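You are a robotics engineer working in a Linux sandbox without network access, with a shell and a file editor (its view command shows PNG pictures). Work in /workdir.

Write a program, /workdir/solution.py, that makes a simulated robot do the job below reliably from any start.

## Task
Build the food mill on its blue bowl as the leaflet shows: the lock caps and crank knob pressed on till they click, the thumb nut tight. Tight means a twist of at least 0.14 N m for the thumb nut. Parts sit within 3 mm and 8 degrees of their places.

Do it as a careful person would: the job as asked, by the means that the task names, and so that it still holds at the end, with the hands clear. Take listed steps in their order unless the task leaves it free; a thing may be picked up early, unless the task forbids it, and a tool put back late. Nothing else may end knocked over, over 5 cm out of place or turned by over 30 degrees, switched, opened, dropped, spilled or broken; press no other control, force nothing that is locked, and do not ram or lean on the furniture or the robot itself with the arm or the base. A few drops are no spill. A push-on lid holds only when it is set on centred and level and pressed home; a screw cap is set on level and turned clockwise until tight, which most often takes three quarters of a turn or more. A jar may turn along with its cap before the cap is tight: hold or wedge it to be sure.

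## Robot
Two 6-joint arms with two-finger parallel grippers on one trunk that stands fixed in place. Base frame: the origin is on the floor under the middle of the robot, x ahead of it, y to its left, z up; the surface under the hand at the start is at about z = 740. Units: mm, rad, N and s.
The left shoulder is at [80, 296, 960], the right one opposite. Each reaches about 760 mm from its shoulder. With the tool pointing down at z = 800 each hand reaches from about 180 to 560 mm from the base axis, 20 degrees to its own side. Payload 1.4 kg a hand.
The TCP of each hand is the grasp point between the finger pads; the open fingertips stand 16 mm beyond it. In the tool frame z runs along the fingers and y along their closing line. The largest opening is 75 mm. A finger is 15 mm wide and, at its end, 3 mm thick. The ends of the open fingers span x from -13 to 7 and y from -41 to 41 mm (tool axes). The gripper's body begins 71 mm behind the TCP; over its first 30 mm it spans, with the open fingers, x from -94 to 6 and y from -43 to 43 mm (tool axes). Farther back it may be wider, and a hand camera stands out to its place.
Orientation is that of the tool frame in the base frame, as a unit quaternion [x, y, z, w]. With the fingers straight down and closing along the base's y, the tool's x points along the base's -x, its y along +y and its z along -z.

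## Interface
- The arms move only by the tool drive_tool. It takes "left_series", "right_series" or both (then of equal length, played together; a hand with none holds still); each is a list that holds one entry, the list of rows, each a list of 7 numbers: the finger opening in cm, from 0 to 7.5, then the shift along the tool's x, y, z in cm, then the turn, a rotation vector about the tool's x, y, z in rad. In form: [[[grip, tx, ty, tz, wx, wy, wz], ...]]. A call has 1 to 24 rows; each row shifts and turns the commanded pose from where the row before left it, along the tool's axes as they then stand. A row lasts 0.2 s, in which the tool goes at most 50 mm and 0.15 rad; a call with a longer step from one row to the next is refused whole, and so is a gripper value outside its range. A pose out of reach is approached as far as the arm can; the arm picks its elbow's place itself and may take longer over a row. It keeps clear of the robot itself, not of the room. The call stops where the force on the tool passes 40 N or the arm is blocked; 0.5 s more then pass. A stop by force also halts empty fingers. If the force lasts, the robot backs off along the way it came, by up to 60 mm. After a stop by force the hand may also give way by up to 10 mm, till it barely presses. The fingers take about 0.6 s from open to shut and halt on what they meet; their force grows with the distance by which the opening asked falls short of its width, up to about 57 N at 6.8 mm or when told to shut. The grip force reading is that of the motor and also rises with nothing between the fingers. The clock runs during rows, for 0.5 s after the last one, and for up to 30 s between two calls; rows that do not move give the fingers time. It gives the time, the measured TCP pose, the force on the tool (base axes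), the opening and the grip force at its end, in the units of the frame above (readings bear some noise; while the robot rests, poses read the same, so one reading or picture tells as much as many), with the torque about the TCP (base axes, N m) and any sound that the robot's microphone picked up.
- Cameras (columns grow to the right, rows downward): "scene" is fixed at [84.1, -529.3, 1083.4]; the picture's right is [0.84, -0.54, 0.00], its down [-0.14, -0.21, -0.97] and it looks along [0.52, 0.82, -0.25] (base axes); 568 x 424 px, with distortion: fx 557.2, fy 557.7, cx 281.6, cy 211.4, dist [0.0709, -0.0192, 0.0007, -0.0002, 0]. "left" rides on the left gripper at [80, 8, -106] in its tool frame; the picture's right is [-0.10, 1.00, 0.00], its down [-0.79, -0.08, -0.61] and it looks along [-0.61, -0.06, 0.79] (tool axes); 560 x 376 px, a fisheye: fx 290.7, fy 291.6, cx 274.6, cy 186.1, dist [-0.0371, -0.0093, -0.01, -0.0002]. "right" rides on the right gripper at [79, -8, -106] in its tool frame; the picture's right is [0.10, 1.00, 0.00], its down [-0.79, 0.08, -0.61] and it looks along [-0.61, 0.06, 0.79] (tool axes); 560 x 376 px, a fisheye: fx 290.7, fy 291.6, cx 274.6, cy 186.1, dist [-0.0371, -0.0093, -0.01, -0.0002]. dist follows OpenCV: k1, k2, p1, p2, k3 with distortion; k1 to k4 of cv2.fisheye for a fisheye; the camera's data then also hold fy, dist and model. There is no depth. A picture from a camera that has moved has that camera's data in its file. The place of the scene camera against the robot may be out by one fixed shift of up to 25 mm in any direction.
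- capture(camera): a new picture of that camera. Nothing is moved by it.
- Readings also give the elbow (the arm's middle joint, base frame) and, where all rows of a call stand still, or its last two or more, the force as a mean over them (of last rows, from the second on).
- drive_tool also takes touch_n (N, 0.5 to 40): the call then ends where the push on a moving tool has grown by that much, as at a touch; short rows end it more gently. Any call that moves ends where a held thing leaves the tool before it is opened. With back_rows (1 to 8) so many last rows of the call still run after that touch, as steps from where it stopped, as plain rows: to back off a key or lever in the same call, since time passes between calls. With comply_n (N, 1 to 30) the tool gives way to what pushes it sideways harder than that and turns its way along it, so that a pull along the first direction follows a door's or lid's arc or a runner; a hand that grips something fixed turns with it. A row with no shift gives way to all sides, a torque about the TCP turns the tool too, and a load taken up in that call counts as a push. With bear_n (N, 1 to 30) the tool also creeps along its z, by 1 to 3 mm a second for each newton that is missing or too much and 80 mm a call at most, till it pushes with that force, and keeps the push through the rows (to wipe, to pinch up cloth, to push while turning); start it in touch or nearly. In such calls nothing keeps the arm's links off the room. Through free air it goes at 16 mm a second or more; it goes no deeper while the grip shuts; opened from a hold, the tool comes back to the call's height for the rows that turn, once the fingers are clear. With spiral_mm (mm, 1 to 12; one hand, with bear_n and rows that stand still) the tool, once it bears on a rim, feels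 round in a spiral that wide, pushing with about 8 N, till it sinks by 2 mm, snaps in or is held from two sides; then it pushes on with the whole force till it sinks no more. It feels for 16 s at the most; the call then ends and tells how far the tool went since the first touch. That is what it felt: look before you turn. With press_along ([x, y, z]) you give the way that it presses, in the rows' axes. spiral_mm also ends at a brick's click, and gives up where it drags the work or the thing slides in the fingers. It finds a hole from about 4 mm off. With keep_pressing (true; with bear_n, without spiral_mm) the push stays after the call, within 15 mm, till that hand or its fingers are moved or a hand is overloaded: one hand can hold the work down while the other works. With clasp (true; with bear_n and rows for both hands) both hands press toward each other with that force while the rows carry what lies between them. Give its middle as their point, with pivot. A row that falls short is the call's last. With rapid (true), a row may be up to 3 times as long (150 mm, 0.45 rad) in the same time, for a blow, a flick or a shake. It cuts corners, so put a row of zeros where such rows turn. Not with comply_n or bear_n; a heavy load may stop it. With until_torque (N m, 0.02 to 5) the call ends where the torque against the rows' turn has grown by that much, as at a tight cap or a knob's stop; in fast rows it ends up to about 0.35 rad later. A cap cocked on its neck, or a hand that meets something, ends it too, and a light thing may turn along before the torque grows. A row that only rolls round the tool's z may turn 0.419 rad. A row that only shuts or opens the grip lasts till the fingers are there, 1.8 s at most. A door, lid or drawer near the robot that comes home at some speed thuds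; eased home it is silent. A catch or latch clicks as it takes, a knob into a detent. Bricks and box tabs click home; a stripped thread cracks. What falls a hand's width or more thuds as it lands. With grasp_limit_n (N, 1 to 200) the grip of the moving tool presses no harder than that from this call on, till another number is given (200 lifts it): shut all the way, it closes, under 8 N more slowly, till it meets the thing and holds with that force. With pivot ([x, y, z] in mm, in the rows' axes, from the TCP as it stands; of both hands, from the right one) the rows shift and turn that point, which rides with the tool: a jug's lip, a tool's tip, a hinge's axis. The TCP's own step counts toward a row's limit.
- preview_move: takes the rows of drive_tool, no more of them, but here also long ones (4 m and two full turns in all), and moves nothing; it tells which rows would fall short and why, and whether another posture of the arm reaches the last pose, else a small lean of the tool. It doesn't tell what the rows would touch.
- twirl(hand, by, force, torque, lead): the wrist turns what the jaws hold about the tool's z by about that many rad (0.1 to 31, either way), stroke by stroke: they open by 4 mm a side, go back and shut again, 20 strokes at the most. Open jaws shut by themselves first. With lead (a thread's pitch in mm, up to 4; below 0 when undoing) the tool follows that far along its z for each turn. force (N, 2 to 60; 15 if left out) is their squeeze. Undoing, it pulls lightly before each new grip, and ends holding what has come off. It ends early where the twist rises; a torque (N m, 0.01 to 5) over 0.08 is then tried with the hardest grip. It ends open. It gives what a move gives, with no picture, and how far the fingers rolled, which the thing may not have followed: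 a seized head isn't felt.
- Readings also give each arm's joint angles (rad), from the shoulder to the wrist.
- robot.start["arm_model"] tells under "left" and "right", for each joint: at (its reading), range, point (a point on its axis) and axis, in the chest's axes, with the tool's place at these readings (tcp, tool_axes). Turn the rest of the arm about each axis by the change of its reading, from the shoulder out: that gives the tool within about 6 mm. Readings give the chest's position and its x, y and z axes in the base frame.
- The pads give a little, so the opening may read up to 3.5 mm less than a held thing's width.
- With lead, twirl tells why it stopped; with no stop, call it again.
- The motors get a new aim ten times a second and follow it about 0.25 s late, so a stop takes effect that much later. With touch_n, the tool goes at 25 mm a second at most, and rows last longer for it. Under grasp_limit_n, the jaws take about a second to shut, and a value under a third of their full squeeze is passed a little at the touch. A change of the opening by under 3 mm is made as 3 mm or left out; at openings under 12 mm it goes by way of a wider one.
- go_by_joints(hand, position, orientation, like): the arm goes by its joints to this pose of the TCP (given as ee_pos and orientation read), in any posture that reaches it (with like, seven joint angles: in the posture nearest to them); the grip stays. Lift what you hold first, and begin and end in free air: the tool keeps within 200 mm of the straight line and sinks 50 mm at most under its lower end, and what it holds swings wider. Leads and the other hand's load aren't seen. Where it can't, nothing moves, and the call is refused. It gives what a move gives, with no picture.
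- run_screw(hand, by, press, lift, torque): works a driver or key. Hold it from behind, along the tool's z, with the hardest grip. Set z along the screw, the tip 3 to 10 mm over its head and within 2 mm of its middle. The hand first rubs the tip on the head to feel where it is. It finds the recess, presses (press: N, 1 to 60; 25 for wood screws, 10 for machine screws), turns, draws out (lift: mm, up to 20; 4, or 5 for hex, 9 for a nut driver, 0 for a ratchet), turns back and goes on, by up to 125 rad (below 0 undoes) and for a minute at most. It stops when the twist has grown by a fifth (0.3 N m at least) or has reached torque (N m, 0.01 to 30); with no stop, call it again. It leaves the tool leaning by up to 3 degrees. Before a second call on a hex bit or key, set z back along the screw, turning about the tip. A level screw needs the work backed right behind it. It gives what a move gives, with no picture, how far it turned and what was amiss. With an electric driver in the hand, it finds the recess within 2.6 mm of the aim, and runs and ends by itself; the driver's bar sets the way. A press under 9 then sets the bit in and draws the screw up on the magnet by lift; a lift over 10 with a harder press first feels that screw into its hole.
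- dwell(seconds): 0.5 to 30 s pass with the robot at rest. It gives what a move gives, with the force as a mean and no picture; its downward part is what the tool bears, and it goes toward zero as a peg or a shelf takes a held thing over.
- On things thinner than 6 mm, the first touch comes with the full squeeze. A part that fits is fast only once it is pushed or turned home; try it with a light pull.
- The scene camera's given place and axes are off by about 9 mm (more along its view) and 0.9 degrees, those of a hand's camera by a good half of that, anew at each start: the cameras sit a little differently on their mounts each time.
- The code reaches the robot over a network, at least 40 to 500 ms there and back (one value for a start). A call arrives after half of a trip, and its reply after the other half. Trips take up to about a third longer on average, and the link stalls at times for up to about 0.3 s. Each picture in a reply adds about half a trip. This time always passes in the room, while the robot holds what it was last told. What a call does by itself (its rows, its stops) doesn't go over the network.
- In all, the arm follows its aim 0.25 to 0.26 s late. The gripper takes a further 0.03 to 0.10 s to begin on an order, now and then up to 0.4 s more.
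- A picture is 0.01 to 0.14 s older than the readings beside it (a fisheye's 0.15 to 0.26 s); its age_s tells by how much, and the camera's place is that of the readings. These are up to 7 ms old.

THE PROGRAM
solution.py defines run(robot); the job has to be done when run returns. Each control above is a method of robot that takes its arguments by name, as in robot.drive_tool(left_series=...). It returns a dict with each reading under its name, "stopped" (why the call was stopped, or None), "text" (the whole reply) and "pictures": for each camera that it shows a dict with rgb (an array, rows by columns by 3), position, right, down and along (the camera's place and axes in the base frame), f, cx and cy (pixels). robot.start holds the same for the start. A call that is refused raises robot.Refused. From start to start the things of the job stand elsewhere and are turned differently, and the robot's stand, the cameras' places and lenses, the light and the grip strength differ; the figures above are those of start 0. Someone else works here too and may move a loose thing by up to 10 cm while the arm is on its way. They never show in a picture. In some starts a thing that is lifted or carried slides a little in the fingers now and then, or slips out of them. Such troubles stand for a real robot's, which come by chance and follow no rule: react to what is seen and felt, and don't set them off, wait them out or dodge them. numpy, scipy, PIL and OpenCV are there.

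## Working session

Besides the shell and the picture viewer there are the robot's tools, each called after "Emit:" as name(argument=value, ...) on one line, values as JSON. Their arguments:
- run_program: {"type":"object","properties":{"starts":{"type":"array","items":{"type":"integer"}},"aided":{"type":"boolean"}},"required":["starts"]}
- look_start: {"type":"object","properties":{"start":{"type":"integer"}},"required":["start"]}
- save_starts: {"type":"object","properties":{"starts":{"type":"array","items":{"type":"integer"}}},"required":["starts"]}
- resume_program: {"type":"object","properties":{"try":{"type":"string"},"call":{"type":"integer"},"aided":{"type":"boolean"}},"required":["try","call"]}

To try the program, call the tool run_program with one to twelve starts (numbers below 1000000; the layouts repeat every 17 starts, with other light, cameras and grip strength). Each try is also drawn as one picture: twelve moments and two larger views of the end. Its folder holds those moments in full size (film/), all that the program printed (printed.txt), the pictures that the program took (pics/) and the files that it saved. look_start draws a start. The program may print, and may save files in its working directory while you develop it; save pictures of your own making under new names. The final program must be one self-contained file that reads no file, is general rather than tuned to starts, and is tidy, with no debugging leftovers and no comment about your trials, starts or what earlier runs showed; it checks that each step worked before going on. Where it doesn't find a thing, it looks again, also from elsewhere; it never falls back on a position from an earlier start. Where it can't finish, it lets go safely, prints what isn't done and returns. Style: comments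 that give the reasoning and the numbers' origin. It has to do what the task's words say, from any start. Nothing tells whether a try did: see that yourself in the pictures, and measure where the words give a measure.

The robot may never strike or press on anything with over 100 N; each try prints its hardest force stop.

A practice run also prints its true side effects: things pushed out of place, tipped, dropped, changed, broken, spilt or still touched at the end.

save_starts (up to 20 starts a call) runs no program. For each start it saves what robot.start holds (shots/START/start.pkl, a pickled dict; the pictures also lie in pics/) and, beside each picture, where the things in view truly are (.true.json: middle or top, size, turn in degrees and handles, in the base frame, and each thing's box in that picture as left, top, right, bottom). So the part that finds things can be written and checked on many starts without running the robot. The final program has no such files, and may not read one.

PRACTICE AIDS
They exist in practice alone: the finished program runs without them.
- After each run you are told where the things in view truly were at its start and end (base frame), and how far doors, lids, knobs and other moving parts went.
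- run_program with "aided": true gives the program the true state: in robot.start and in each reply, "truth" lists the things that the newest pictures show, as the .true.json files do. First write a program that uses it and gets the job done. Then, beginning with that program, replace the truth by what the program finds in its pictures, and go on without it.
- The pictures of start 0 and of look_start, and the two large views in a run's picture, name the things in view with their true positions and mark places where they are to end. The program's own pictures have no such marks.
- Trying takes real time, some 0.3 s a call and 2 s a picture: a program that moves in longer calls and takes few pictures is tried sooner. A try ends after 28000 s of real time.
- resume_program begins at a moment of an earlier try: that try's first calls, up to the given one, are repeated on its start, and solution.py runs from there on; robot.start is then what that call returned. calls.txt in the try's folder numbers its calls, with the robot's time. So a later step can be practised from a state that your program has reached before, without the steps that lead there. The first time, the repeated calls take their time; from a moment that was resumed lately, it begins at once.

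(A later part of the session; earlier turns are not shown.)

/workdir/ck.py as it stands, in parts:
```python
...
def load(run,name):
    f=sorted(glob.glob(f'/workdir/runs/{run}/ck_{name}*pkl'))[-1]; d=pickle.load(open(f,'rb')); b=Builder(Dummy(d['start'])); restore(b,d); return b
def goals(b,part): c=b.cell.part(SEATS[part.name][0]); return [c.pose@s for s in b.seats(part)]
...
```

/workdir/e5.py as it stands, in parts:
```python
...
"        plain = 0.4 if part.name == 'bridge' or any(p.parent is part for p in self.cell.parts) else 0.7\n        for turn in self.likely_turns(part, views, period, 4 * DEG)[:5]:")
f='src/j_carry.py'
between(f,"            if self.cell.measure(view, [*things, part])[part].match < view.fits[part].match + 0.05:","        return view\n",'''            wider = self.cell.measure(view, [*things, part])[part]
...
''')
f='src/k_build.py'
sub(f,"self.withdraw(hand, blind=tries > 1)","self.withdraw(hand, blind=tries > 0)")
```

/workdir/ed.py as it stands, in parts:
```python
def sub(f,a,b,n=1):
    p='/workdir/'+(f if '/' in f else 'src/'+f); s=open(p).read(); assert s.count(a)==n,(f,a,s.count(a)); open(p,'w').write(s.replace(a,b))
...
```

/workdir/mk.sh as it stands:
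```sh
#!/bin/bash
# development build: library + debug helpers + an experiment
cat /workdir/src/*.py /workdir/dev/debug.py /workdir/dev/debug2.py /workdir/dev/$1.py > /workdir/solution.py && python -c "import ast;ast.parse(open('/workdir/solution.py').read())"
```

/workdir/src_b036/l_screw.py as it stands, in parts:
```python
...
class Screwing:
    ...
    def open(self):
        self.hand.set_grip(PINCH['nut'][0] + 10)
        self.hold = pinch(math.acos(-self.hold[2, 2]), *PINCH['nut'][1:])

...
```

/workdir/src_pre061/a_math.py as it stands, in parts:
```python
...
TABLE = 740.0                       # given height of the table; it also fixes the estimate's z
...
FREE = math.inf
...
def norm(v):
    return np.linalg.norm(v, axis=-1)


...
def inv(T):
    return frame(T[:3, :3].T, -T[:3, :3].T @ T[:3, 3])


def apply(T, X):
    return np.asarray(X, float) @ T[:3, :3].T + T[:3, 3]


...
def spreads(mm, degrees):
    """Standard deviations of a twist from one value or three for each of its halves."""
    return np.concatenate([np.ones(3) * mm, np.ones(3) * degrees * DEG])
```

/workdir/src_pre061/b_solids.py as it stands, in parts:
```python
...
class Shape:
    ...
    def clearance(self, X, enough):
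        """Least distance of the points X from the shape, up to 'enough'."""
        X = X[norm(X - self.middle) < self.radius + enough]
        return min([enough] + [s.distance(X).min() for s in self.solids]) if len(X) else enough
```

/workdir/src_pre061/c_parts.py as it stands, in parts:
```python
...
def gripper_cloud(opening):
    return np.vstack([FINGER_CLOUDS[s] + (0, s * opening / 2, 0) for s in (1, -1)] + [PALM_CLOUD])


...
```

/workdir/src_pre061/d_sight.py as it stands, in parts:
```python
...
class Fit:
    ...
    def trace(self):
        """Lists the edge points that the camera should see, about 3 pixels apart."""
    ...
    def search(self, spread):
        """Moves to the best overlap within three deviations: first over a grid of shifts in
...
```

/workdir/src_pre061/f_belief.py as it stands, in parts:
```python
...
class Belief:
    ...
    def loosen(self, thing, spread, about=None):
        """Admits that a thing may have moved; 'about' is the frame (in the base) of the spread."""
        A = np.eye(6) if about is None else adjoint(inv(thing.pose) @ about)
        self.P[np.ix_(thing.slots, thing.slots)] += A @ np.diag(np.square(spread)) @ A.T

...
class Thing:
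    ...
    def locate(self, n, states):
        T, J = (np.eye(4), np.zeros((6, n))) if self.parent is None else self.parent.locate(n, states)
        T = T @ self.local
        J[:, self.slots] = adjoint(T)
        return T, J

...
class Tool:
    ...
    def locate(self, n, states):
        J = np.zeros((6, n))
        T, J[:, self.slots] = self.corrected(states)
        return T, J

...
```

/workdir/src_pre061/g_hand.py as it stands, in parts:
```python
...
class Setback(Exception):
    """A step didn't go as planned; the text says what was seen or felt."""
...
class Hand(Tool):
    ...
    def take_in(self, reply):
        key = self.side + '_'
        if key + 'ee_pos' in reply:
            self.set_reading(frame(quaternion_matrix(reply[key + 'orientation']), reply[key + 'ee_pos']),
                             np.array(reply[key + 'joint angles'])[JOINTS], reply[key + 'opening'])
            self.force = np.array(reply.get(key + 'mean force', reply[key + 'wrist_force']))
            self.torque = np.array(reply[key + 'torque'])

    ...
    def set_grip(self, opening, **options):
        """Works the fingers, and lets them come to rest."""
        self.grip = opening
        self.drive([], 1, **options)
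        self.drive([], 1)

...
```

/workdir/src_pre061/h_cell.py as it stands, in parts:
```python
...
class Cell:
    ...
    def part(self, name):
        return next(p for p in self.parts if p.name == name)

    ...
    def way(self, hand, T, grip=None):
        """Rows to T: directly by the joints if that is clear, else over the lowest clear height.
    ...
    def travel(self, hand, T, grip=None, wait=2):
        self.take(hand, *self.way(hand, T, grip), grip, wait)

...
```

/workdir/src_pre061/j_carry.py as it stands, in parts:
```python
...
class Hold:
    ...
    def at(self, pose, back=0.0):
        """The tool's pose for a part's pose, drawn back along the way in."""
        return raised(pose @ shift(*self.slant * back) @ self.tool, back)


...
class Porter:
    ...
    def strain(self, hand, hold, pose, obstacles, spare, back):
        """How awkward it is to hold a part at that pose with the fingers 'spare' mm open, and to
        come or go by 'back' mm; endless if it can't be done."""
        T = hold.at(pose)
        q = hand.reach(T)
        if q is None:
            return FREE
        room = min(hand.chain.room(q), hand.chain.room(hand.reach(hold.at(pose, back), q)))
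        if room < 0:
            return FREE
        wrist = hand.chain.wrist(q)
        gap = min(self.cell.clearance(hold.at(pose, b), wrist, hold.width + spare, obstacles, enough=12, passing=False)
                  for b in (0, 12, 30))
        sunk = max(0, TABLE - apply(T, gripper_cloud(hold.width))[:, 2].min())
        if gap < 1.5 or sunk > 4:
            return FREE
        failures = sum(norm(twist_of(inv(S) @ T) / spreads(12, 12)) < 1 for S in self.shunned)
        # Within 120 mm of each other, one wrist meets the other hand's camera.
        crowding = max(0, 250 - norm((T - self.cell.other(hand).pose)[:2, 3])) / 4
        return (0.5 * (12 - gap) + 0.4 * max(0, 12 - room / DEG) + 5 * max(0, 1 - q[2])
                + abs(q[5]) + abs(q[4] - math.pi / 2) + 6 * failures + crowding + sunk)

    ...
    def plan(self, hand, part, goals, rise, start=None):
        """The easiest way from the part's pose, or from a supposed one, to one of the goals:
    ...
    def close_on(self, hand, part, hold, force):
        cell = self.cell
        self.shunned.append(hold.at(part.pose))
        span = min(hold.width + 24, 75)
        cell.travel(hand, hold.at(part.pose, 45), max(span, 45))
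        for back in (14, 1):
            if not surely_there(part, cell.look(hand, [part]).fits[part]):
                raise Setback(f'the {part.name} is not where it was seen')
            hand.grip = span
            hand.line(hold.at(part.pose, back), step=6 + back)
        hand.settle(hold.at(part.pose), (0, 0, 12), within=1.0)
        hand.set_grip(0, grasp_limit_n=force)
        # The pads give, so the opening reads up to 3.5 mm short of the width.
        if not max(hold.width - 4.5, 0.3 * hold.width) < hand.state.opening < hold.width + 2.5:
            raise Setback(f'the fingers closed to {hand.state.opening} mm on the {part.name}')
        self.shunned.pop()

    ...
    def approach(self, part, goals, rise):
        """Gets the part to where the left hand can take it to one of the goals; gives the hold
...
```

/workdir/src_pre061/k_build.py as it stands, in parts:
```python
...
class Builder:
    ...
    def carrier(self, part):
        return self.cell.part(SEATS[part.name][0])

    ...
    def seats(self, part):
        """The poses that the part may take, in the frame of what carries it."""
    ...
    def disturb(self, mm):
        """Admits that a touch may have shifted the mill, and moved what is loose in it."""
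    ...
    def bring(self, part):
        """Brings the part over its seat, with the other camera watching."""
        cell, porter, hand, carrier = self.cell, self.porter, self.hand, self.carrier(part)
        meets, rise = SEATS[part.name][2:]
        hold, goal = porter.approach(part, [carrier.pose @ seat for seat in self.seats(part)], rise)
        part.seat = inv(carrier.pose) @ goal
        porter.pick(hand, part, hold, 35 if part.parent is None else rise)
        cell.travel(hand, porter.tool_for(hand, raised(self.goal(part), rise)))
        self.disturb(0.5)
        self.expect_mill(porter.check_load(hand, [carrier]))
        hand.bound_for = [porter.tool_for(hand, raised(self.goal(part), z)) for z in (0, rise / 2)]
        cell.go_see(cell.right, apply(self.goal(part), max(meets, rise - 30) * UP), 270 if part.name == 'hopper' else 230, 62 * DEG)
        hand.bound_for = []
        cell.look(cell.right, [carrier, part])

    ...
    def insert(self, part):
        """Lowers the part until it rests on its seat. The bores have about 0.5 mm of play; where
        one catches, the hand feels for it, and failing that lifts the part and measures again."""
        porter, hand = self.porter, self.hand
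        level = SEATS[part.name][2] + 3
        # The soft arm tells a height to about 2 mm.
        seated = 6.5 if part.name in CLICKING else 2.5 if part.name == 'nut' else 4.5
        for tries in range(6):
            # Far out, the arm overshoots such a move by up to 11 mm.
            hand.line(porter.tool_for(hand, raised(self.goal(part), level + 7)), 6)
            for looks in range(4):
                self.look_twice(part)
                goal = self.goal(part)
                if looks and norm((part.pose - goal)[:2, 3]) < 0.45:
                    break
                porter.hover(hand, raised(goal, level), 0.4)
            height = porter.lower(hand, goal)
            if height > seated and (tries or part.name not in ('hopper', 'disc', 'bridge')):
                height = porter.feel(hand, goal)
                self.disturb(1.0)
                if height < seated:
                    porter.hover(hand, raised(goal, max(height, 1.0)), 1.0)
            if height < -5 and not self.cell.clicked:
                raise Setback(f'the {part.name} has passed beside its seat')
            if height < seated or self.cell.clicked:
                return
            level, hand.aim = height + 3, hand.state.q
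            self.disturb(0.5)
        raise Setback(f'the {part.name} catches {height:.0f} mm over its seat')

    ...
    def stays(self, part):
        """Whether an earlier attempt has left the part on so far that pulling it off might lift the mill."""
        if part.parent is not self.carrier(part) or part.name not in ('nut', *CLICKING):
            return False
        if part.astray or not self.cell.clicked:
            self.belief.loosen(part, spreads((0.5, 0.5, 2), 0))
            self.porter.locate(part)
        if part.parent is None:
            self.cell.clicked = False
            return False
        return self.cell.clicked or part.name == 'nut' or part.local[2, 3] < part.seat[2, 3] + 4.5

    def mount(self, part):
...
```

```bash
cd /workdir && cat src/i_find.py
```

```text
# ----------------------------------------------------------------------------------------------
# Finding things. Colour, mapped onto the table, suggests where a part may be; its edges decide.
# ----------------------------------------------------------------------------------------------

# Each part's colour against the table's, so that neither light nor camera matters: bounds on the
# logarithms of brightness, of red over green, and of yellow over blue.
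GREY = ((-0.8, 2), (-0.2, 0.02), (-0.35, -0.055))
GOLD = ((-1.5, 2), (-0.05, 0.34), (0.3, 1.5))
ANY = (-9, 9)
TINTS = {'bowl': (ANY, (-0.8, -0.2), (-1.2, -0.35)), 'bridge': (ANY, (0.42, 1.4), (0, 0.8)),
         'hopper': GREY, 'disc': GREY, 'crank': GREY, 'rotor': GREY, 'nut': GOLD, 'collar': GOLD,
         'knob': ((-2, -0.15), (0.07, 0.38), (0.04, 0.4)), 'cap': ((-3, -0.8), (-0.3, 0.08), (-0.35, 0.1)),
         'spring': ((-1.3, -0.25), (-0.3, 0.04), (-0.35, -0.035)),
         'table': ((-0.65, 0.4), (-0.055, 0.055), (-0.06, 0.1)), 'shade': ((-3, -0.15), ANY, ANY)}
SOFTNESS = np.array([0.06, 0.012, 0.015], np.float32)
TWINS = ('cap', 'spring')           # nearly the same in outline
# The wall's place isn't known at first, so the overview keeps the left arm inside its shoulder.
OVERVIEW = [(340, 280), (560, 280), (560, 110), (340, 110), (340, -170), (580, -150), (560, 30), (340, 30)]
MAP_STEP = 2.5
MAP_X, MAP_Y = np.arange(190, 800, MAP_STEP), np.arange(-380, 640, MAP_STEP)


def map_points(z, every=1):
    x, y = np.meshgrid(MAP_X[::every], MAP_Y[::every], indexing='ij')
    return np.stack([x, y, np.full(x.shape, TABLE + z)], -1).astype(np.float32)


def draw(mask, shape, to_pixels):
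    for solid in shape.solids:
        cv2.fillConvexPoly(mask, cv2.convexHull(np.round(to_pixels(solid.hull_points())).astype(np.int32)), 1)
    return mask


def grown(mask, by):
    return cv2.dilate(mask, cv2.getStructuringElement(cv2.MORPH_ELLIPSE, (2 * by + 1, 2 * by + 1)))


def tint_of(light):
    red, green, blue = np.moveaxis(np.log(light + 0.003) / 2, -1, 0)
    return np.stack([(red + green + blue) / 3, red - green, (red + green) / 2 - blue], -1)


def likeness_to(names, tints):
    """How well each pixel has one of the named colours, from 0 to 1."""
    bounds = [np.array(TINTS[name], np.float32).T for name in names.split()]
    within = np.max([(np.minimum(tints - low, high - tints) / SOFTNESS).min(2) for low, high in bounds], 0)
    return 0.5 + 0.5 * np.tanh(within / 2)


def surely_there(part, fit):
    """Whether a close look confirms a part. Moved along its length, the bridge would still fit by
    its long sides; the disc's holes and the spring's coils blur their edges."""
    least = {'bridge': 0.75, 'disc': 0.5, 'spring': 0.5}.get(part.name, 0.6)
    return fit.good and (part.parent is not None or fit.match > least)


def variants(name, pose):
    """The poses about this one between which the footprint's colour can't decide."""
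    turns, slides = (0, 180) if name == 'crank' else (0,), (0,)
    if slanted(pose) and name in ('nut', 'collar', 'cap', 'spring'):
        turns = range(0, 360 if name == 'nut' else 180, 30)
    elif slanted(pose) and name in ('crank', 'rotor'):
        turns = [turn + off for turn in turns for off in (0, 10, -10)]
        # Seen from their underside, the rotor's upright blades seem to lie farther toward its tip.
        slides = (0, -11, -22) if name == 'rotor' else (0,)
    middle, along = apply(pose, SHAPES[name].middle), pose[:3, 2] * (1, 1, 0)
    return [shift(*slide * along) @ turning(middle, turn * DEG) @ pose for turn in turns for slide in slides]


class Clutter:
    """Whatever else stands on the table, as a grid of distances."""

    def __init__(self, occupied, step):
        self.step, self.gaps = step, ndimage.distance_transform_edt(~occupied) * step - step / 2
        self.corner = np.array([MAP_X[0], MAP_Y[0], TABLE + step / 2])
        self.middle, self.radius = self.corner, FREE

    def clearance(self, X, enough):
        return min(enough, ndimage.map_coordinates(self.gaps, ((X - self.corner) / self.step).T, order=1, cval=enough).min())


class Finder:
    def __init__(self, cell):
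        self.cell, self.belief = cell, cell.belief
        self.table_tints = {}

    # ---- maps of the table

    def open_pixels(self, view):
        """1 where a pixel shows neither a gripper nor a part that is accounted for."""
        mask = np.zeros(view.rgb.shape[:2], np.uint8)
        for shape, pose in self.cell.screens(view):
            if apply(pose, shape.points)[:, 2].min() > 0:
                draw(mask, shape, lambda X: view.pixel(apply(pose, X)))
        return 1 - grown(mask, 4).astype(np.float32)

    def maps(self, views, names, grids, in_shade=False):
        """For each grid of points: how much they look like each of the names, as a mean over the
        views in which near ones count more; and how well the points were seen (0 to 1)."""
        totals = [0] * len(grids)
        for view in views:
            tints = self.tints(view, in_shade)
            layers = np.dstack([likeness_to(name, tints) for name in names] + [np.ones_like(tints[..., 0])])
            layers *= self.open_pixels(view)[..., None]
            for i, X in enumerate(grids):
                x = apply(inv(view.hand.camera.pose_at(view.states)), X)
                uv = view.pixel(x)
                totals[i] += view.sample(layers, uv) * (view.inside(uv) * np.minimum(300 / norm(x), 1) ** 4)[..., None]
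        return [(t[..., :-1] / np.maximum(t[..., -1:], 1e-6), np.minimum(t[..., -1] / 0.15, 1)) for t in totals]

    def table_tint(self, views):
        """The usual colour in a stretch that is table wherever the robot stands."""
        X = map_points(0, 4)
        X = X[(np.abs(X[..., 0] - 480) < 140) & (np.abs(X[..., 1] - 100) < 280)]
        samples = []
        for view in views:
            uv = view.pixel(apply(inv(view.hand.camera.pose_at(view.states)), X))
            u, v = uv[view.inside(uv)].astype(int).T
            samples.append(tint_of(view.light[v, u])[self.open_pixels(view)[v, u] > 0])
        return np.median(np.vstack(samples), 0)

    def tints(self, view, in_shade):
        """The picture's colours against those of the bare table around each pixel. Shade tinges
        the table so that a grey part may pass for it; 'in_shade' goes by what prevails there."""
        if in_shade not in view.tints:
            tints, usual = tint_of(view.light) - self.table_tints[view.hand], 0
            if in_shade:
                scale = np.array([50, 300, 300])
                usual = (cv2.medianBlur(np.clip(128 + tints * scale, 0, 255).astype(np.uint8), 51) - 128.0) / scale
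                usual *= usual[..., :1] < -0.2
            bare = self.open_pixels(view) * np.exp(-0.5 * (((tints - usual) / (0.7, 0.03, 0.035)) ** 2).sum(2))
            layers = np.dstack([tints * bare[..., None], bare]).astype(np.float32)
            local = cv2.GaussianBlur(layers, (0, 0), 14) + 0.03 * layers.mean((0, 1)) + (0, 0, 0, 1e-6)
            view.tints[in_shade] = (tints - local[..., :3] / local[..., 3:]).astype(np.float32)
        return view.tints[in_shade]

    def measure_table(self, views):
        """Finds the table's near edge, where its colour ends, and its left edge: a dark gap
        right in front of the wall."""
        (likeness, seen), = self.maps(views, ('table', 'shade'), [map_points(0)])
        middle = np.abs(MAP_Y - 100) < 200
        bare = (likeness[..., 0] * seen)[:, middle].sum(1) / (seen[:, middle].sum(1) + 1)
        self.cell.front = MAP_X[(bare < 0.5) & (MAP_X < 400)].max(initial=MAP_X[0]) + MAP_STEP
        rows = (MAP_X > self.cell.front + 10) & (MAP_X < 620)
        shade = (likeness[..., 1] * seen)[rows].sum(0) / (seen[rows].sum(0) + 10)
        line = np.convolve(shade, [1 / 4] * 4 + [-1 / 4] * 4, 'same') * (MAP_Y > NEAREST_WALL) * (MAP_Y < 625)
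        if line.max() > 0.25:
            self.cell.wall = MAP_Y[line.argmax()]

    def map_clutter(self, views):
        """Marks as taken the space that no view sees through to the table, up to 60 mm high."""
        grids = [map_points(z, 2) for z in np.arange(2.5, 60, 5)]
        maps = self.maps(views, ['table'], grids)
        taken = np.stack([(likeness[..., 0] < 0.12) & (seen > 0.9) for likeness, seen in maps], -1)
        taken = np.logical_and.accumulate(taken, -1) & self.cell.on_table(grids[0], 10)[..., None]
        taken = ndimage.binary_opening(taken, np.ones((3, 3, 1)))
        for part in self.cell.parts:
            if part.known:      # its shadow is no obstacle
                taken[norm(grids[0] - part.middle * (1, 1, 0) - TABLE * UP) < min(part.shape.spread + 14, 75)] = False
        self.cell.clutter = [(Clutter(np.pad(taken, ((0, 0), (0, 0), (0, 6))), 2 * MAP_STEP), np.eye(4))]

    # ---- parts

    def suggestions(self, name, rest, views, around, reach, in_shade):
        """Poses at which the part's footprint has its colour, with bare table around it."""
        shape = SHAPES[name]
        points = apply(rest, shape.points)
        widest = points[norm(points[:, :2]) > 0.9 * norm(points[:, :2]).max(), 2].max()
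        X = map_points(min(widest, 22) if slanted(rest) else widest)
        # Where its top glints, a cap has the spring's colour.
        tint = 'cap spring' if name in TWINS and not slanted(rest) else name
        (likeness, seen), = self.maps(views, (tint, 'table'), [X], in_shade)
        layers = np.dstack([likeness * seen[..., None], seen]).astype(np.float32)
        half = int(norm(points[:, :2]).max() / MAP_STEP) + 6
        oblong = slanted(rest) or name in ('bridge', 'crank')
        lopsided = slanted(rest) and name in ('crank', 'rotor')
        yaws = np.arange(0, math.pi * (1 + lopsided), min(20 * DEG, 8 / shape.radius)) if oblong else [0.0]
        scores, ranks = [], []
        for yaw in yaws:
            T = frame(rot_z(yaw)) @ rest
            inside = draw(np.zeros((2 * half + 1,) * 2, np.uint8), shape, lambda P: apply(T, P)[:, 1::-1] / MAP_STEP + half)
            ring = grown(inside, 5) - grown(inside, 2)
            a, b = (cv2.filter2D(layers, -1, (k / k.sum()).astype(np.float32)) for k in (inside, ring))
            scores.append(a[..., 0] / np.maximum(a[..., 2], 0.6) * (b[..., 1] + 0.05) / (b[..., 2] + 0.1))
            # The edge of something larger, such as the leaflet, has the colour around it too.
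            ranks.append(scores[-1] * (scores[-1] > 0.2) * (1 - b[..., 0] / (b[..., 2] + 0.1)) ** 2)
        rank = np.max(ranks, 0) * (norm(X[..., :2] - around) < reach) * self.cell.on_table(X, -8)
        found, least = [], max(0.08, 0.4 * rank.max())
        while len(found) < 5 and rank.max() > least:
            i = np.unravel_index(rank.argmax(), rank.shape)
            k = np.argmax([r[i] for r in ranks])
            found.append((scores[k][i], frame(rot_z(yaws[k]), (*X[i][:2], TABLE)) @ rest))
            rank[norm(X - X[i]) < shape.spread + 12] = 0
        return found

    def lay(self, part, pose, mm, degrees):
        """Takes the part to rest on the table about there."""
        self.belief.put(part, None, pose, np.full(6, 1e-3))
        self.belief.loosen(part, spreads((mm, mm, 0.15), (0.1, 0.1, degrees)), shift(*apply(pose, part.shape.middle)))
        if part.name == 'rotor' and fallen(pose):       # it may lie anywhere on its rim
            self.belief.loosen(part, spreads(0.7, (0.7, 0.7, 10)))

    def plain_views(self, part, views):
        """The views that show most of the part, best first."""
        fits = [(self.cell.overlay(view, part), view) for view in views]
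        return [view for fit, view in sorted(fits, key=lambda f: -f[0].seen ** 2 / f[0].scale)
                if fit.seen > 0.55 and fit.scale < 1.7]

    def likely_turns(self, part, views, along, period, step):
        """The turns about the z of 'along' with which the part's edges lie best on the views', best first."""
        turns = np.arange(0, period, step)
        scores = np.zeros(len(turns))
        for view in views:
            axis, screens = self.belief.between(view.hand.camera, along, view.states)[0], self.cell.screens(view, [part])
            for i, turn in enumerate(turns):
                fit = Fit(view, part.shape, axis @ frame(rot_z(turn)) @ inv(along.pose) @ part.pose, screens)
                if len(fit.X) > 10:
                    uv, normals, _ = fit.project()
                    scores[i] += view.edge_score(uv, normals)
        peaks = np.flatnonzero((scores >= np.roll(scores, 1)) & (scores >= np.roll(scores, -1)))
        return turns[peaks[np.argsort(-scores[peaks])]]

    def find_turn(self, part, views, along, period=2 * math.pi):
        """Finds how far a part has turned about the mill's axis, together with 'along'; gives
        whether the views show that. A turn that hides much of it would fit by its middle alone."""
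        # Under the crank and caps the bridge fits by 0.6 or more, and at a wrong turn by 0.45 at most.
        before, best = self.belief.snapshot(), (0.53 if part.name == 'bridge' else 0.62, None)
        plain = 0.4 if part.name in ('bridge', 'knob') or any(p.parent is part for p in self.cell.parts) else 0.7
        for turn in self.likely_turns(part, views, along, period, 4 * DEG)[:5]:
            self.belief.spin(along, wrap(turn, period))
            self.belief.loosen(along, spreads(0, (0, 0, 8)))
            fits = [self.cell.measure(view, [part])[part] for view in views]
            matches = [fit.match for fit in fits if fit.seen > plain]
            if matches and np.mean(matches) > best[0]:
                best = np.mean(matches), self.belief.snapshot()
            self.belief.restore(before)
        self.belief.restore(best[1] or before)
        return best[1] is not None

    def judge(self, part, pose, views):
        """Takes the part to be at the pose, and gives how well its edges then agree with the views."""
        before = self.belief.snapshot()
        self.lay(part, pose, 3 + 0.06 * part.shape.radius, 8)
        best = self.plain_views(part, views)[:3]
        if part.name in ('hopper', 'rotor') and best:
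            # Their colour shows only the middle; the ears and blades then tell the turn.
            for view in best:
                self.cell.measure(view, [part])
            pose = part.pose @ frame(rot_z(self.likely_turns(part, best, part, math.pi, 6 * DEG)[0]))
            self.belief.restore(before)
            self.lay(part, pose, 3, 8)
        matches = [self.cell.measure(view, [part])[part].match for view in best]
        if part.name in TWINS and not slanted(pose) and self.is_its_twin(part, views):
            return 0.0
        return (sum(matches) + 0.25) / (len(matches) + 0.5)

    def is_its_twin(self, part, views):
        """Goes by the brightness of the side: a cap's is under -1.4, the spring's over -1.2. Seen
        steeply, the side blurs into the top, so such views count less."""
        sides, weights = [], []
        for view in self.plain_views(part, views):
            T = self.belief.between(view.hand.camera, part, view.states)[0]
            eye = unit(inv(T)[:3, 3])
            bearings = math.atan2(eye[1], eye[0]) + np.linspace(-0.9, 0.9, 7)
            X = np.array([[(7.6 * math.cos(a), 7.6 * math.sin(a), z) for a in bearings] for z in range(4, 13)])
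            sides.append(np.median(view.sample(self.tints(view, False), view.pixel(apply(T, X)))[..., 0]))
            weights.append((1 - eye[2] ** 2) ** 2)
        return max(weights, default=0) > 0.04 and (np.average(sides, weights=weights) < -1.25) != (part.name == 'cap')

    def guesses(self, part, views, around, reach, anyhow, in_shade):
        """Poses that the colours suggest for the part, resting as usual or anyhow, with their scores."""
        return [(colour, variant)
                for rest in rests(part.name)[:None if anyhow else 1]
                for colour, pose in self.suggestions(part.name, rest, views, around, reach, in_shade)
                for variant in variants(part.name, pose)]

    def choose(self, part, views, guesses, least_match, least_sum):
        """Takes the guess that is best by its score and its edges together; gives whether one would do."""
        before, best = self.belief.snapshot(), (least_sum, None)
        for score, pose in guesses:
            match = self.judge(part, pose, views)
            if match > least_match and match + score > best[0]:
                best = match + score, self.belief.snapshot()
            self.belief.restore(before)
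        self.belief.restore(best[1] or before)
        return part.known

    def find(self, part, views, around=(0, 0), reach=FREE, anyhow=False, shades=(False, True)):
        """Looks for the part in the views; gives whether it was found. Edges and colour must agree."""
        part.known = False
        return any(self.choose(part, views, self.guesses(part, views, around, reach, anyhow, in_shade), 0.66, 1.0)
                   for in_shade in shades)

    def find_all(self, views):
        """Looks for each missing part, the plainest first: they calibrate the views for the rest."""
        for shades in ((False,), (False, True)):
            for name in ('bowl', 'bridge', 'disc', 'hopper', 'rotor', 'nut', 'collar', 'knob', 'crank', 'cap', 'spring'):
                if name == 'hopper':
                    self.measure_table(views)
                for part in self.cell.parts:
                    if part.name == name and not part.known:
                        self.find(part, views, shades=shades)

    # ---- going to look

    def sweep(self, points, distance=310):
        """Pictures of the table about the points, each taken by the nearer arm."""
        cell, views = self.cell, []
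        for x, y in points:
            hand = cell.hand_for((x, y), 70)
            try:
                # Two openings in turn show where the camera sits on the gripper.
                cell.go_see(hand, np.array([x, y, TABLE]), distance, (10 if x > 450 else -5) * DEG,
                            grip=40 if hand.grip > 60 else 75)
            except Setback:
                continue
            views.append(hand.photograph())
            cell.measure_fingers(views[-1])
        return views

    def outskirts(self):
        y = max(self.cell.wall - 100, 300)
        return [(350, y), (500, y), (640, 330), (660, 100), (680, -120), (420, -260)]

    def survey(self):
        """Finds the table's edges, the parts, and what else stands about."""
        views = self.sweep(OVERVIEW)
        for hand in self.cell.hands:
            self.table_tints[hand] = self.table_tint([view for view in views if view.hand is hand])
        self.find_all(views)
        for points in (self.outskirts()[:2], self.outskirts()[2:]):
            if not all(part.known for part in self.cell.parts):
                views += self.sweep(points)
                self.find_all(views)
        self.cell.calibrate(views)
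        self.map_clutter(views)
        # Nothing is carried about while a part may stand unseen in the way.
        for part in self.cell.parts:
            if not part.known:
                self.search(part)

    def inspect(self, part, views):
        """Adds close pictures from two sides to the views; they tell how a small part rests. The
        gripper's shadow spoils the colours there, so the edges alone decide."""
        hand, point, first = self.cell.hand_for(part.middle), part.middle, part.pose
        for aside in (35, -35):
            self.cell.go_see(hand, point, 190, 12 * DEG, aside * DEG)
            views.append(self.cell.look(hand))
        part.known = False
        poses = [first] + [pose for _, pose in self.guesses(part, views[-2:], point[:2], 30, True, True)]
        if part.shape.radius < 30:
            poses += [pose for rest in rests(part.name) for pose in variants(part.name, shift(*point[:2], TABLE) @ rest)]
        return self.choose(part, views[-2:], [(0, pose) for pose in poses], 0.58, 0)

    def search(self, part):
        """Looks for a part that isn't where it was: nearby first, then all over the table. If
        that fails, the last place stays the best guess."""
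        known, parent, pose, (x, y, _) = part.known, part.parent, part.pose, part.middle
        rounds = [([(x, y), (x + 60, y + 50), (x - 50, y - 50)], 270, 200)] * known
        views, part.astray = [], False
        try:
            for points, distance, reach in rounds + [(OVERVIEW, 310, FREE), (self.outskirts(), 310, FREE)]:
                views += self.sweep(points, distance)
                if views and self.find(part, views, (x, y), reach, True) and (part.name not in RESTS or self.inspect(part, views)):
                    return
            raise Setback(f'the {part.name} is nowhere to be seen')
        except Setback:
            self.belief.put(part, parent, pose, spreads(2, 3))
            part.known = known
            raise

    def confirm(self, hand, part):
        """Looks at a loose part and its neighbours from close by; gives whether it is still there."""
        cell = self.cell
        cell.go_see(hand, part.middle, 230, 15 * DEG)
        near = [p for p in cell.parts if p.known and p.parent is None and p is not part and norm(p.middle - part.middle) < 170]
        self.belief.loosen(part, spreads((1.5, 1.5, 0), (0, 0, 2)), shift(*part.middle))
        view = cell.look(hand, sorted(near, key=lambda p: -p.shape.radius) + [part])
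        for thing in near:
            fit = view.fits[thing]
            if fit.seen > 0.7 and fit.match < 0.35 and not any(p.parent is thing for p in cell.parts):
                before = self.belief.snapshot()
                if not self.find(thing, [view], thing.middle[:2], 130):
                    self.belief.restore(before)
        there = surely_there(part, view.fits[part])
        if there and part.name in ('hopper', 'rotor') and part.parent is None:
            self.find_turn(part, [view], part, math.pi)
        return there

    def orient(self, part):
        """Tells which end of a cap or the knob has the bore: from the front it shows as a dark spot."""
        cell = self.cell
        nearer = cell.hand_for(part.middle)
        for hand, share in itertools.product((nearer, cell.other(nearer)), (0.7, 1.0, 0.4)):
            aside = wrap(math.atan2(part.pose[1, 2], part.pose[0, 2]) - hand.heading_to(part.middle), math.pi)
            cell.park(cell.other(hand))
            cell.go_see(hand, part.middle, 210, 25 * DEG, share * aside * slanted(part.pose))
            view = cell.look(hand, [part])
            T = view.fits[part].pose
            eye, height = inv(T)[:3, 3], part.shape.height
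            end = height * (eye[2] > height / 2)
            if view.fits[part].good and view.fits[part].seen > 0.6 and abs(unit(eye - end * UP)[2]) > 0.42:
                core, face = (view.sample(view.light, view.pixel(apply(T, np.vstack(
                    [sample_circle(0, 0, end, r, 1)[0] for r in radii])))[None]).mean() for radii in ((1, 2.2), (6.3, 7.3)))
                # A bore gives up to 0.12 of the face's light, a closed end 0.35 or more.
                if (core < 0.2 * face) != (end == 0):
                    self.lay(part, part.pose @ frame(rot_x(math.pi), height * UP), 1.5, 3)
                    cell.measure(view, [part])
                return
        raise Setback(f'the ends of the {part.name} can\'t be told apart')
```

```bash
cd /workdir && grep -n "== cap" -A200 runs/060_start156/trace.txt | cut -c1-200 | sed -n 18,110p
```

```text
227-[583] SEARCH cap
228-[592]  find True cap est [ 435.7 -175.1  748.2] y0 t0.0 z740.0 true [ 440 -171  748] y178 t0 z740
229-[594]   look r 
230-[596]   look r 
231-[598]   look r cap:0.94
232-[599]  pick left pitch 34 cap est [ 436.3 -174.   748.2] y0 t0.0 z740.0 true [ 440 -171  748] y178 t0 z740
233-[601]   look l cap:0.77
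234-[604]   look l cap:0.87
235-[613]   look l cap:0.68
236-[613]  picked left open 15.6 slid [ 1.  -2.1  2.9 -0.6 -0.1 -0. ]
237-[616]   look l bow:0.00! bri:0.81 hop:0.97 cap:0.79
238-[620]   look r bow:0.00! bri:0.95 cra:0.89 hop:0.90 cap:0.88
239-[623]   look l bow:0.00! bri:0.82 hop:0.91 cap:0.71
240-[625]   look r bow:0.00! bri:0.95 cra:0.84 hop:0.85 cap:0.75
241-[625]   seen at [-72.4  -0.4  98.8] tilt 0.2 play 0.11
242-[632]   hover miss [ 0.1 -0.2 -0.9] F [-1.74  0.13  0.07]
243-[634]   look l bow:0.00! bri:0.87 hop:0.95 cap:0.72
244-[636]   look r bow:0.00! bri:0.94 cra:0.91 hop:0.87 cap:0.86!
245-[636]   seen at [-72.8   0.   95.7] tilt 3.6 play 0.11
246-[642]   hover miss [-0.   0.1  0.1] F [ 2.74 -0.27 -0.39]
247-[643]   look l bow:0.00! bri:0.91 hop:0.94 cap:0.74
248-[645]   look r bow:0.00! bri:0.95 cra:0.88 hop:0.89 cap:0.71!
249-[645]   seen at [-71.4   0.1  95. ] tilt 0.3 play -0.00
250-[652]   hover miss [ 0.5 -0.3  0.8] F [-3.52  0.13 -0.39]
251-[653]   look l bri:0.83 hop:0.96 cap:0.58
252-[654]   SURPRISE r cap
253-[654]   look r bow:0.00! bri:0.95 cra:0.90 hop:0.89 cap:0.87!
254-[654]   seen at [-73.    0.2  97.3] tilt 1.0 play 0.14
255-[661]   hover miss [ 0.4 -0.2  0.7] F [-0.85  0.35  0.24]
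256-[663]  lower cap -> 13.6 at [ 2.5 -0.7 11.9] F [0.19 0.12 5.87]
257-[664]   !! ['the left tool went since the first touch: [-7.1, -2.1, -11.3]']
258-[664]  feel cap -> 1.1 at [-3.9 -1.4 -0.4] F [ 0.37 -0.07  5.64]
259-[671]   hover miss [-3.2 -1.2 -1.7] F [-3.47 -0.11  6.76]
260-[675]  pressed False [[1.05, -1.44, 15.78], [-0.04, -1.14, 18.49], [2.25, -0.89, 22.42], [-3.38, 0.0, 7.25]]
261-[679]   look l bow:0.00! bri:0.34! hop:0.43! cap:0.82
262-[680]   SURPRISE r cap
263-[680]   look r bow:0.00! bri:0.87 cra:0.86 hop:0.73 cap:0.75
264-[680]  left cap est [599.5 212.5 873.3] y52 t0.5 z865.1 true [601 217 875] y-128 t0 z866 | hopper est [526.7 220.1 830.3] y174 t0.1 z784.2 true [528 222 830] y-4 t0 z784
265-[680]  PRESS TOP
266-[684]   SURPRISE l bridge
267-[684]   look l bow:0.00! hop:0.86 bri:0.79 cap:0.57
268-[686]   look l bow:0.00! hop:0.96 bri:0.79 cap:0.71
269-[693]   !! ['heard: snap']
270-[694]  pressed True [[0.21, 0.12, 0.93], [-0.09, 0.08, 0.78], [-1.2, -0.12, 10.53], [-5.0, -0.05, 2.5]]
271:[695] == cap
272-[695] CHECKPOINT 8_695 call 915 cpu 68 peak 229 MB clock [967.8]
273-[697]   look l hop:0.87 bri:0.88 cra:0.89 bow:0.68 nut:0.88 cap:0.89
274-[697]  pick left pitch 45 cap est [423.3 198.8 748.1] y1 t0.0 z739.9 true [425 200 748] y-131 t0 z740
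275-[699]   look l bow:0.74 hop:0.74 bri:0.00! cra:0.90 cap:0.85
276-[701]   look l bow:0.84 hop:0.96! bri:0.00! cra:0.82 cap:0.82
277-[707]   look l bow:0.80 hop:0.74 bri:0.00! cra:0.87 cap:0.82
278-[707]  picked left open 16.0 slid [-0.9 -0.8 -0.  -1.6  3.  -0.1]
279-[707]  tight way left 0.47
280-[710]   look l bow:0.66! bri:0.86 hop:0.92 cap:0.78
281-[713]   look r bow:0.97! bri:0.92 hop:0.82 cap:0.89
282-[715]   look l bow:0.88! bri:0.87 hop:0.89 cap:0.85
283-[717]   look r bow:1.00! bri:0.94 hop:0.82 cap:0.89
284-[717]   seen at [ 68.3  -1.1 101.5] tilt 0.5 play -0.09
285-[724]   hover miss [ 0.1  0.5 -0.3] F [-1.54  0.28 -0.65]
286-[725]   look l bow:0.90 bri:0.84 hop:0.90 cap:0.82
287-[727]   look r bow:0.97! bri:0.91 hop:0.85 cap:0.88
288-[727]   seen at [69.6 -0.4 94.9] tilt 0.9 play 0.15
289-[729]  lower cap -> 12.7 at [ 3.8 -0.8 11.3] F [-1.35  0.25  3.85]
290-[730]   !! ['the left tool went since the first touch: [4.2, -1.1, -11.8]', 'stopped in row 2 (left hand): it sank and bears again, or is held from two sides; the commanded pose is now the measure
291-[730]  feel cap -> 1.5 at [ 9.3 -1.8 -0. ] F [-0.69  0.43  4.88]
292-[735]   hover miss [-0.  -0.7  0.7] F [ 3.93 -0.74  0.5 ]
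293-[743]  pressed False [[-0.87, 0.28, 18.73], [-0.43, -1.13, 19.06], [0.29, -1.15, 20.82], [3.36, -0.66, -1.91]]
294-[748]   SURPRISE l cap
295-[748]   look l bow:0.49! bri:0.79 hop:0.91 cap:0.89
296-[750]   SURPRISE r cap
297-[750]   look r bow:0.73 bri:0.87 hop:0.82 cap:0.85
298-[750]  left cap est [466.1 219.5 873.7] y-20 t0.3 z865.5 true [472 224 873] y-153 t0 z865 | hopper est [534.6 211.9 830.3] y174 t0.1 z784.2 true [527 220 830] y-6 t0 z784
299-[750]  PRESS TOP
300-[753]   SURPRISE l hopper
301-[753]   SURPRISE l cap
302-[753]   look l bow:0.54! hop:0.85 bri:0.88 cra:0.00! cap:0.66
303-[755]   SURPRISE l bowl
304-[755]   look l bow:0.65 hop:0.84 bri:0.88 cra:0.74 cap:0.60
305-[771]  pressed False [[-5.24, 1.31, 25.64], [-7.14, 1.45, 28.57], [-6.3, 1.65, 33.05], [-1.72, 0.31, 0.85]]
306-[772] SETBACK the cap does not click
307-[772] WITHDRAW left None False
308-[776] WITHDRAW right None False
309:[780] == cap
310-[780] CHECKPOINT 8_780 call 1025 cpu 75 peak 231 MB clock [1094.5]
311-[783]   look l bow:0.75! hop:0.83 bri:0.88 cra:0.00!
312-[786]   look l bow:0.71 hop:0.89 bri:0.74 cra:0.89
313-[786]  mill hopper est [525.9 217.6 830.3] y174 t0.1 z784.2 true [527 220 830] y-6 t0 z784
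314-[789]   SURPRISE l cap
315-[789]   look l hop:0.85 bri:0.82 cra:0.90 bow:0.80 cap:0.82
316-[790]   SURPRISE l hopper
317-[790]   look l bow:0.54! bri:0.82 cra:0.89 hop:0.82 cap:0.60
318-[791]   look r hop:0.00! cap:0.00!
319-[791]  left cap est [460.2 224.  873.6] y-20 t0.1 z865.4 true [474 224 873] y-152 t0 z865 | hopper est [529.5 218.  830.3] y174 t0.1 z784.2 true [527 220 830] y-6 t0 z784
```

```bash
cd /workdir && cat > t110.py <<'E'
import glob,re,numpy as np,collections
D=collections.defaultdict(list)
for f in sorted(glob.glob('runs/0[456]*_start*/trace.txt')):
    for l in open(f):
        m=re.search(r' feel (\w+) -> (\S+) at \[(.*?)\]',l)
        if m:
            v=np.array(m[3].split(),float)
            if float(m[2])<6.5: D[m[1]].append((round(float(np.hypot(*v[:2])),1),f[5:17]))
for k,v in D.items(): print(k,len(v),sorted(v)[::-1][:7])
E
python t110.py; grep -n "class Thing" -A32 src/f_belief.py
```

```text
knob 10 [(8.5, '048_start126'), (7.9, '048_start124'), (7.0, '058_start138'), (6.8, '060_start160'), (4.9, '058_start135'), (3.1, '059_start142'), (3.1, '048_start119')]
spring 22 [(6.2, '060_start157'), (5.1, '048_start121'), (4.9, '059_start148'), (4.7, '060_start155'), (4.2, '058_start140'), (4.1, '059_start153'), (4.0, '060_start162')]
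crank 10 [(6.4, '059_start149'), (5.4, '058_start138'), (4.4, '048_start121'), (3.2, '060_start154'), (3.2, '058_start140'), (3.1, '059_start144'), (2.6, '060_start157')]
collar 1 [(5.1, '048_start128')]
rotor 5 [(4.0, '059_start153'), (3.4, '059_start149'), (2.9, '054_start119'), (1.7, '058_start141'), (1.4, '060_start160')]
cap 9 [(9.5, '060_start156'), (4.1, '060_start156'), (3.9, '059_start149'), (1.6, '060_start157'), (1.4, '058_start133'), (1.4, '058_start132'), (1.3, '059_start148')]
nut 4 [(7.0, '058_start139'), (5.4, '060_start163'), (4.2, '059_start149'), (4.1, '060_start165')]
107:class Thing:
108-    """A rigid thing whose pose is kept in the frame of what carries it."""
109-
110-    def __init__(self, belief, name, shape, spread=np.ones(6), parent=None, local=None):
111-        self.name, self.shape, self.parent, self.known = name, shape, parent, local is not None
112-        self.local = np.eye(4) if local is None else local
113-        self.last_rest = None       # where it was taken from the table
114-        self.astray = False         # whether it may have rolled off or tipped over
115-        self.seat = None            # where it is to sit, in the frame of what carries it
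116-        belief.add(self, np.diag(np.square(spread)))
117-
118-    def nudge(self, twist):
119-        self.local = self.local @ pose_of(twist)
120-
121-    def locate(self, n, states):
122-        T, J = (np.eye(4), np.zeros((6, n))) if self.parent is None else self.parent.locate(n, states)
123-        T = T @ self.local
124-        J[:, self.slots] = adjoint(T)
125-        return T, J
126-
127-    def pose_at(self, states):
128-        return self.local if self.parent is None else self.parent.pose_at(states) @ self.local
129-
130-    @property
131-    def pose(self):
132-        return self.pose_at(None)
133-
134-    @property
135-    def middle(self):
136-        return apply(self.pose, self.shape.middle)
137-
138-
139-class Tool:
```

```bash
cd /workdir && python - <<'E'
from ed import *
sub('src/k_build.py',"""        hold, goal = porter.approach(part, [carrier.pose @ seat for seat in self.seats(part)], rise)
        part.seat = inv(carrier.pose) @ goal
""","""        planned_on = carrier.pose       # the pictures taken meanwhile shift this estimate
        hold, goal = porter.approach(part, [planned_on @ seat for seat in self.seats(part)], rise)
        part.seat = inv(planned_on) @ goal
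""")
sub('src/k_build.py',"""                self.disturb(1.0)
                if height < seated:
""","""                self.disturb(1.0)
                # A post gives way by 4 mm at most, and a cap beside it is 12 mm off.
                if part.name == 'cap' and norm((part.pose - goal)[:2, 3]) > 7:
                    raise Setback('the cap has slid down beside its post')
                if height < seated:
""")
sub('src/k_build.py',"""            self.belief.loosen(part, spreads((0.5, 0.5, 2), 0))
            self.porter.locate(part)
        if part.parent is None:
            self.cell.clicked = False
            return False
        return self.cell.clicked or part.name == 'nut' or part.local[2, 3] < part.seat[2, 3] + 4.5
""","""            aside = 6 if part.name == 'cap' else 0.5        # a cap may stand on the bridge beside its post
            self.belief.loosen(part, spreads((aside, aside, 2), 0))
            self.porter.locate(part)
        if part.parent is None:
            self.cell.clicked = False
            return False
        off = (part.local - part.seat)[:3, 3]
        return self.cell.clicked or part.name == 'nut' or off[2] < 4.5 and norm(off[:2]) < 6
""")
sub('src/j_carry.py',"""        gap = min(self.cell.clearance(hold.at(pose, b), wrist, hold.width + spare, obstacles, enough=12, passing=False)
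                  for b in (0, 12, 30))
        sunk = max(0, TABLE - apply(T, gripper_cloud(hold.width))[:, 2].min())
        if gap < 1.5 or sunk > 4:
            return FREE
""","""
        def gap_at(*backs):
            return min(self.cell.clearance(hold.at(pose, b), wrist, hold.width + spare, obstacles, enough=12, passing=False)
                       for b in backs)

        gap, sunk = gap_at(0, 12, 30), max(0, TABLE - apply(T, gripper_cloud(hold.width))[:, 2].min())
        if gap < 1.5 or sunk > 4:
            return FREE
        overhung = 2.5 * max(0, 6 - gap_at(55, 80))        # as by the hopper's ears
""")
sub('src/j_carry.py',"6 * failures + crowding + sunk)","6 * failures + crowding + sunk + overhung)")
sub('src/j_carry.py',"""        cell.travel(hand, hold.at(part.pose, 45), max(span, 45))
""","""        hand.set_grip(max(span, 45))
        cell.travel(hand, hold.at(part.pose, 45))
""")
E
cat > t109.py <<'E'
from ck import *
run='060_start163'
b=load(run,'11_1234'); c=b.cell
L=pickle.load(open(f'runs/{run}/log.pkl','rb'))['log']
for i in range(1210,1226):
    if L[i][0]!='capture':
        for h in c.hands: h.take_in(L[i][2])
k=c.part('knob'); h=c.left
for n in range(3):
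    t=time.time(); cost,hold,goal=b.porter.plan(h,k,goals(b,k),40)
    T=hold.at(k.pose,45); h.state.opening=46; print(cost,T[:3,2].round(2),c.way(h,T)[0],time.time()-t); b.porter.shunned.append(hold.at(k.pose))
E
timeout 250 python t109.py; cat lib.py; grep -n "def attach" -A14 src/f_belief.py; grep -n "def restore" -B6 -A10 src/f_belief.py
```

```text
21.942059926746946 [-0.25 -0.43 -0.87] 0.5602823037313843 1.7743608951568604
27.942059926746946 [-0.25 -0.43 -0.87] 0.5602823037313843 2.198345899581909
33.94205992674695 [-0.25 -0.43 -0.87] 0.5602823037313843 1.8869173526763916
import os; os.environ["OMP_NUM_THREADS"]=os.environ["OPENBLAS_NUM_THREADS"]="1"
import glob
for _f in sorted(glob.glob('/workdir/src/*.py'))+['/workdir/dev/debug.py']: exec(compile(open(_f).read(),_f,'exec'))
99:    def attach(self, thing, parent):
100-        """From now on the thing moves with the parent (a hand, a part, or None)."""
101-        thing.local, G = self.between(parent, thing)
102-        thing.parent = parent
103-        self.P[thing.slots] = G @ self.P
104-        self.P[:, thing.slots] = self.P @ G.T
105-
106-
107-class Thing:
108-    """A rigid thing whose pose is kept in the frame of what carries it."""
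109-
110-    def __init__(self, belief, name, shape, spread=np.ones(6), parent=None, local=None):
111-        self.name, self.shape, self.parent, self.known = name, shape, parent, local is not None
112-        self.local = np.eye(4) if local is None else local
113-        self.last_rest = None       # where it was taken from the table
13-        self.P = block_diag(self.P, covariance)
14-        self.nodes.append(node)
15-
16-    def snapshot(self):
17-        return self.P.copy(), [dict(vars(node)) for node in self.nodes]
18-
19:    def restore(self, snapshot):
20-        self.P = snapshot[0].copy()
21-        for node, fields in zip(self.nodes, snapshot[1]):
22-            vars(node).update(fields)
23-
24-    def between(self, a, b, states=None):
25-        """Pose of b in a's frame (None is the base frame), and how a twist of it in its own
26-        frame varies with the state."""
27-        Ta, Ja = (np.eye(4), 0) if a is None else a.locate(len(self.P), states)
28-        Tb, Jb = b.locate(len(self.P), states)
29-        return inv(Ta) @ Tb, adjoint(inv(Tb)) @ (Jb - Ja)
```

```bash
cd /workdir && ./mk.sh full && cp -r src src_d061 && cat dev/full.py show.sh
```

```text
def run(robot):
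    global ATTEMPTS
    ATTEMPTS=4
    b=start(robot)
    try: b.build()
    except Exception as e:
        import traceback; traceback.print_exc(file=LOG); print('FAILED',repr(e))
    finally: mark(b,'end'); finish()
#!/bin/bash
# condensed trace
grep -vE "  look|hover miss|seen at|CHECKPOINT" /workdir/runs/$1/trace.txt | sed -E 's/hopper est.*true/hop/; s/true z//' | cut -c1-${2:-170}
```

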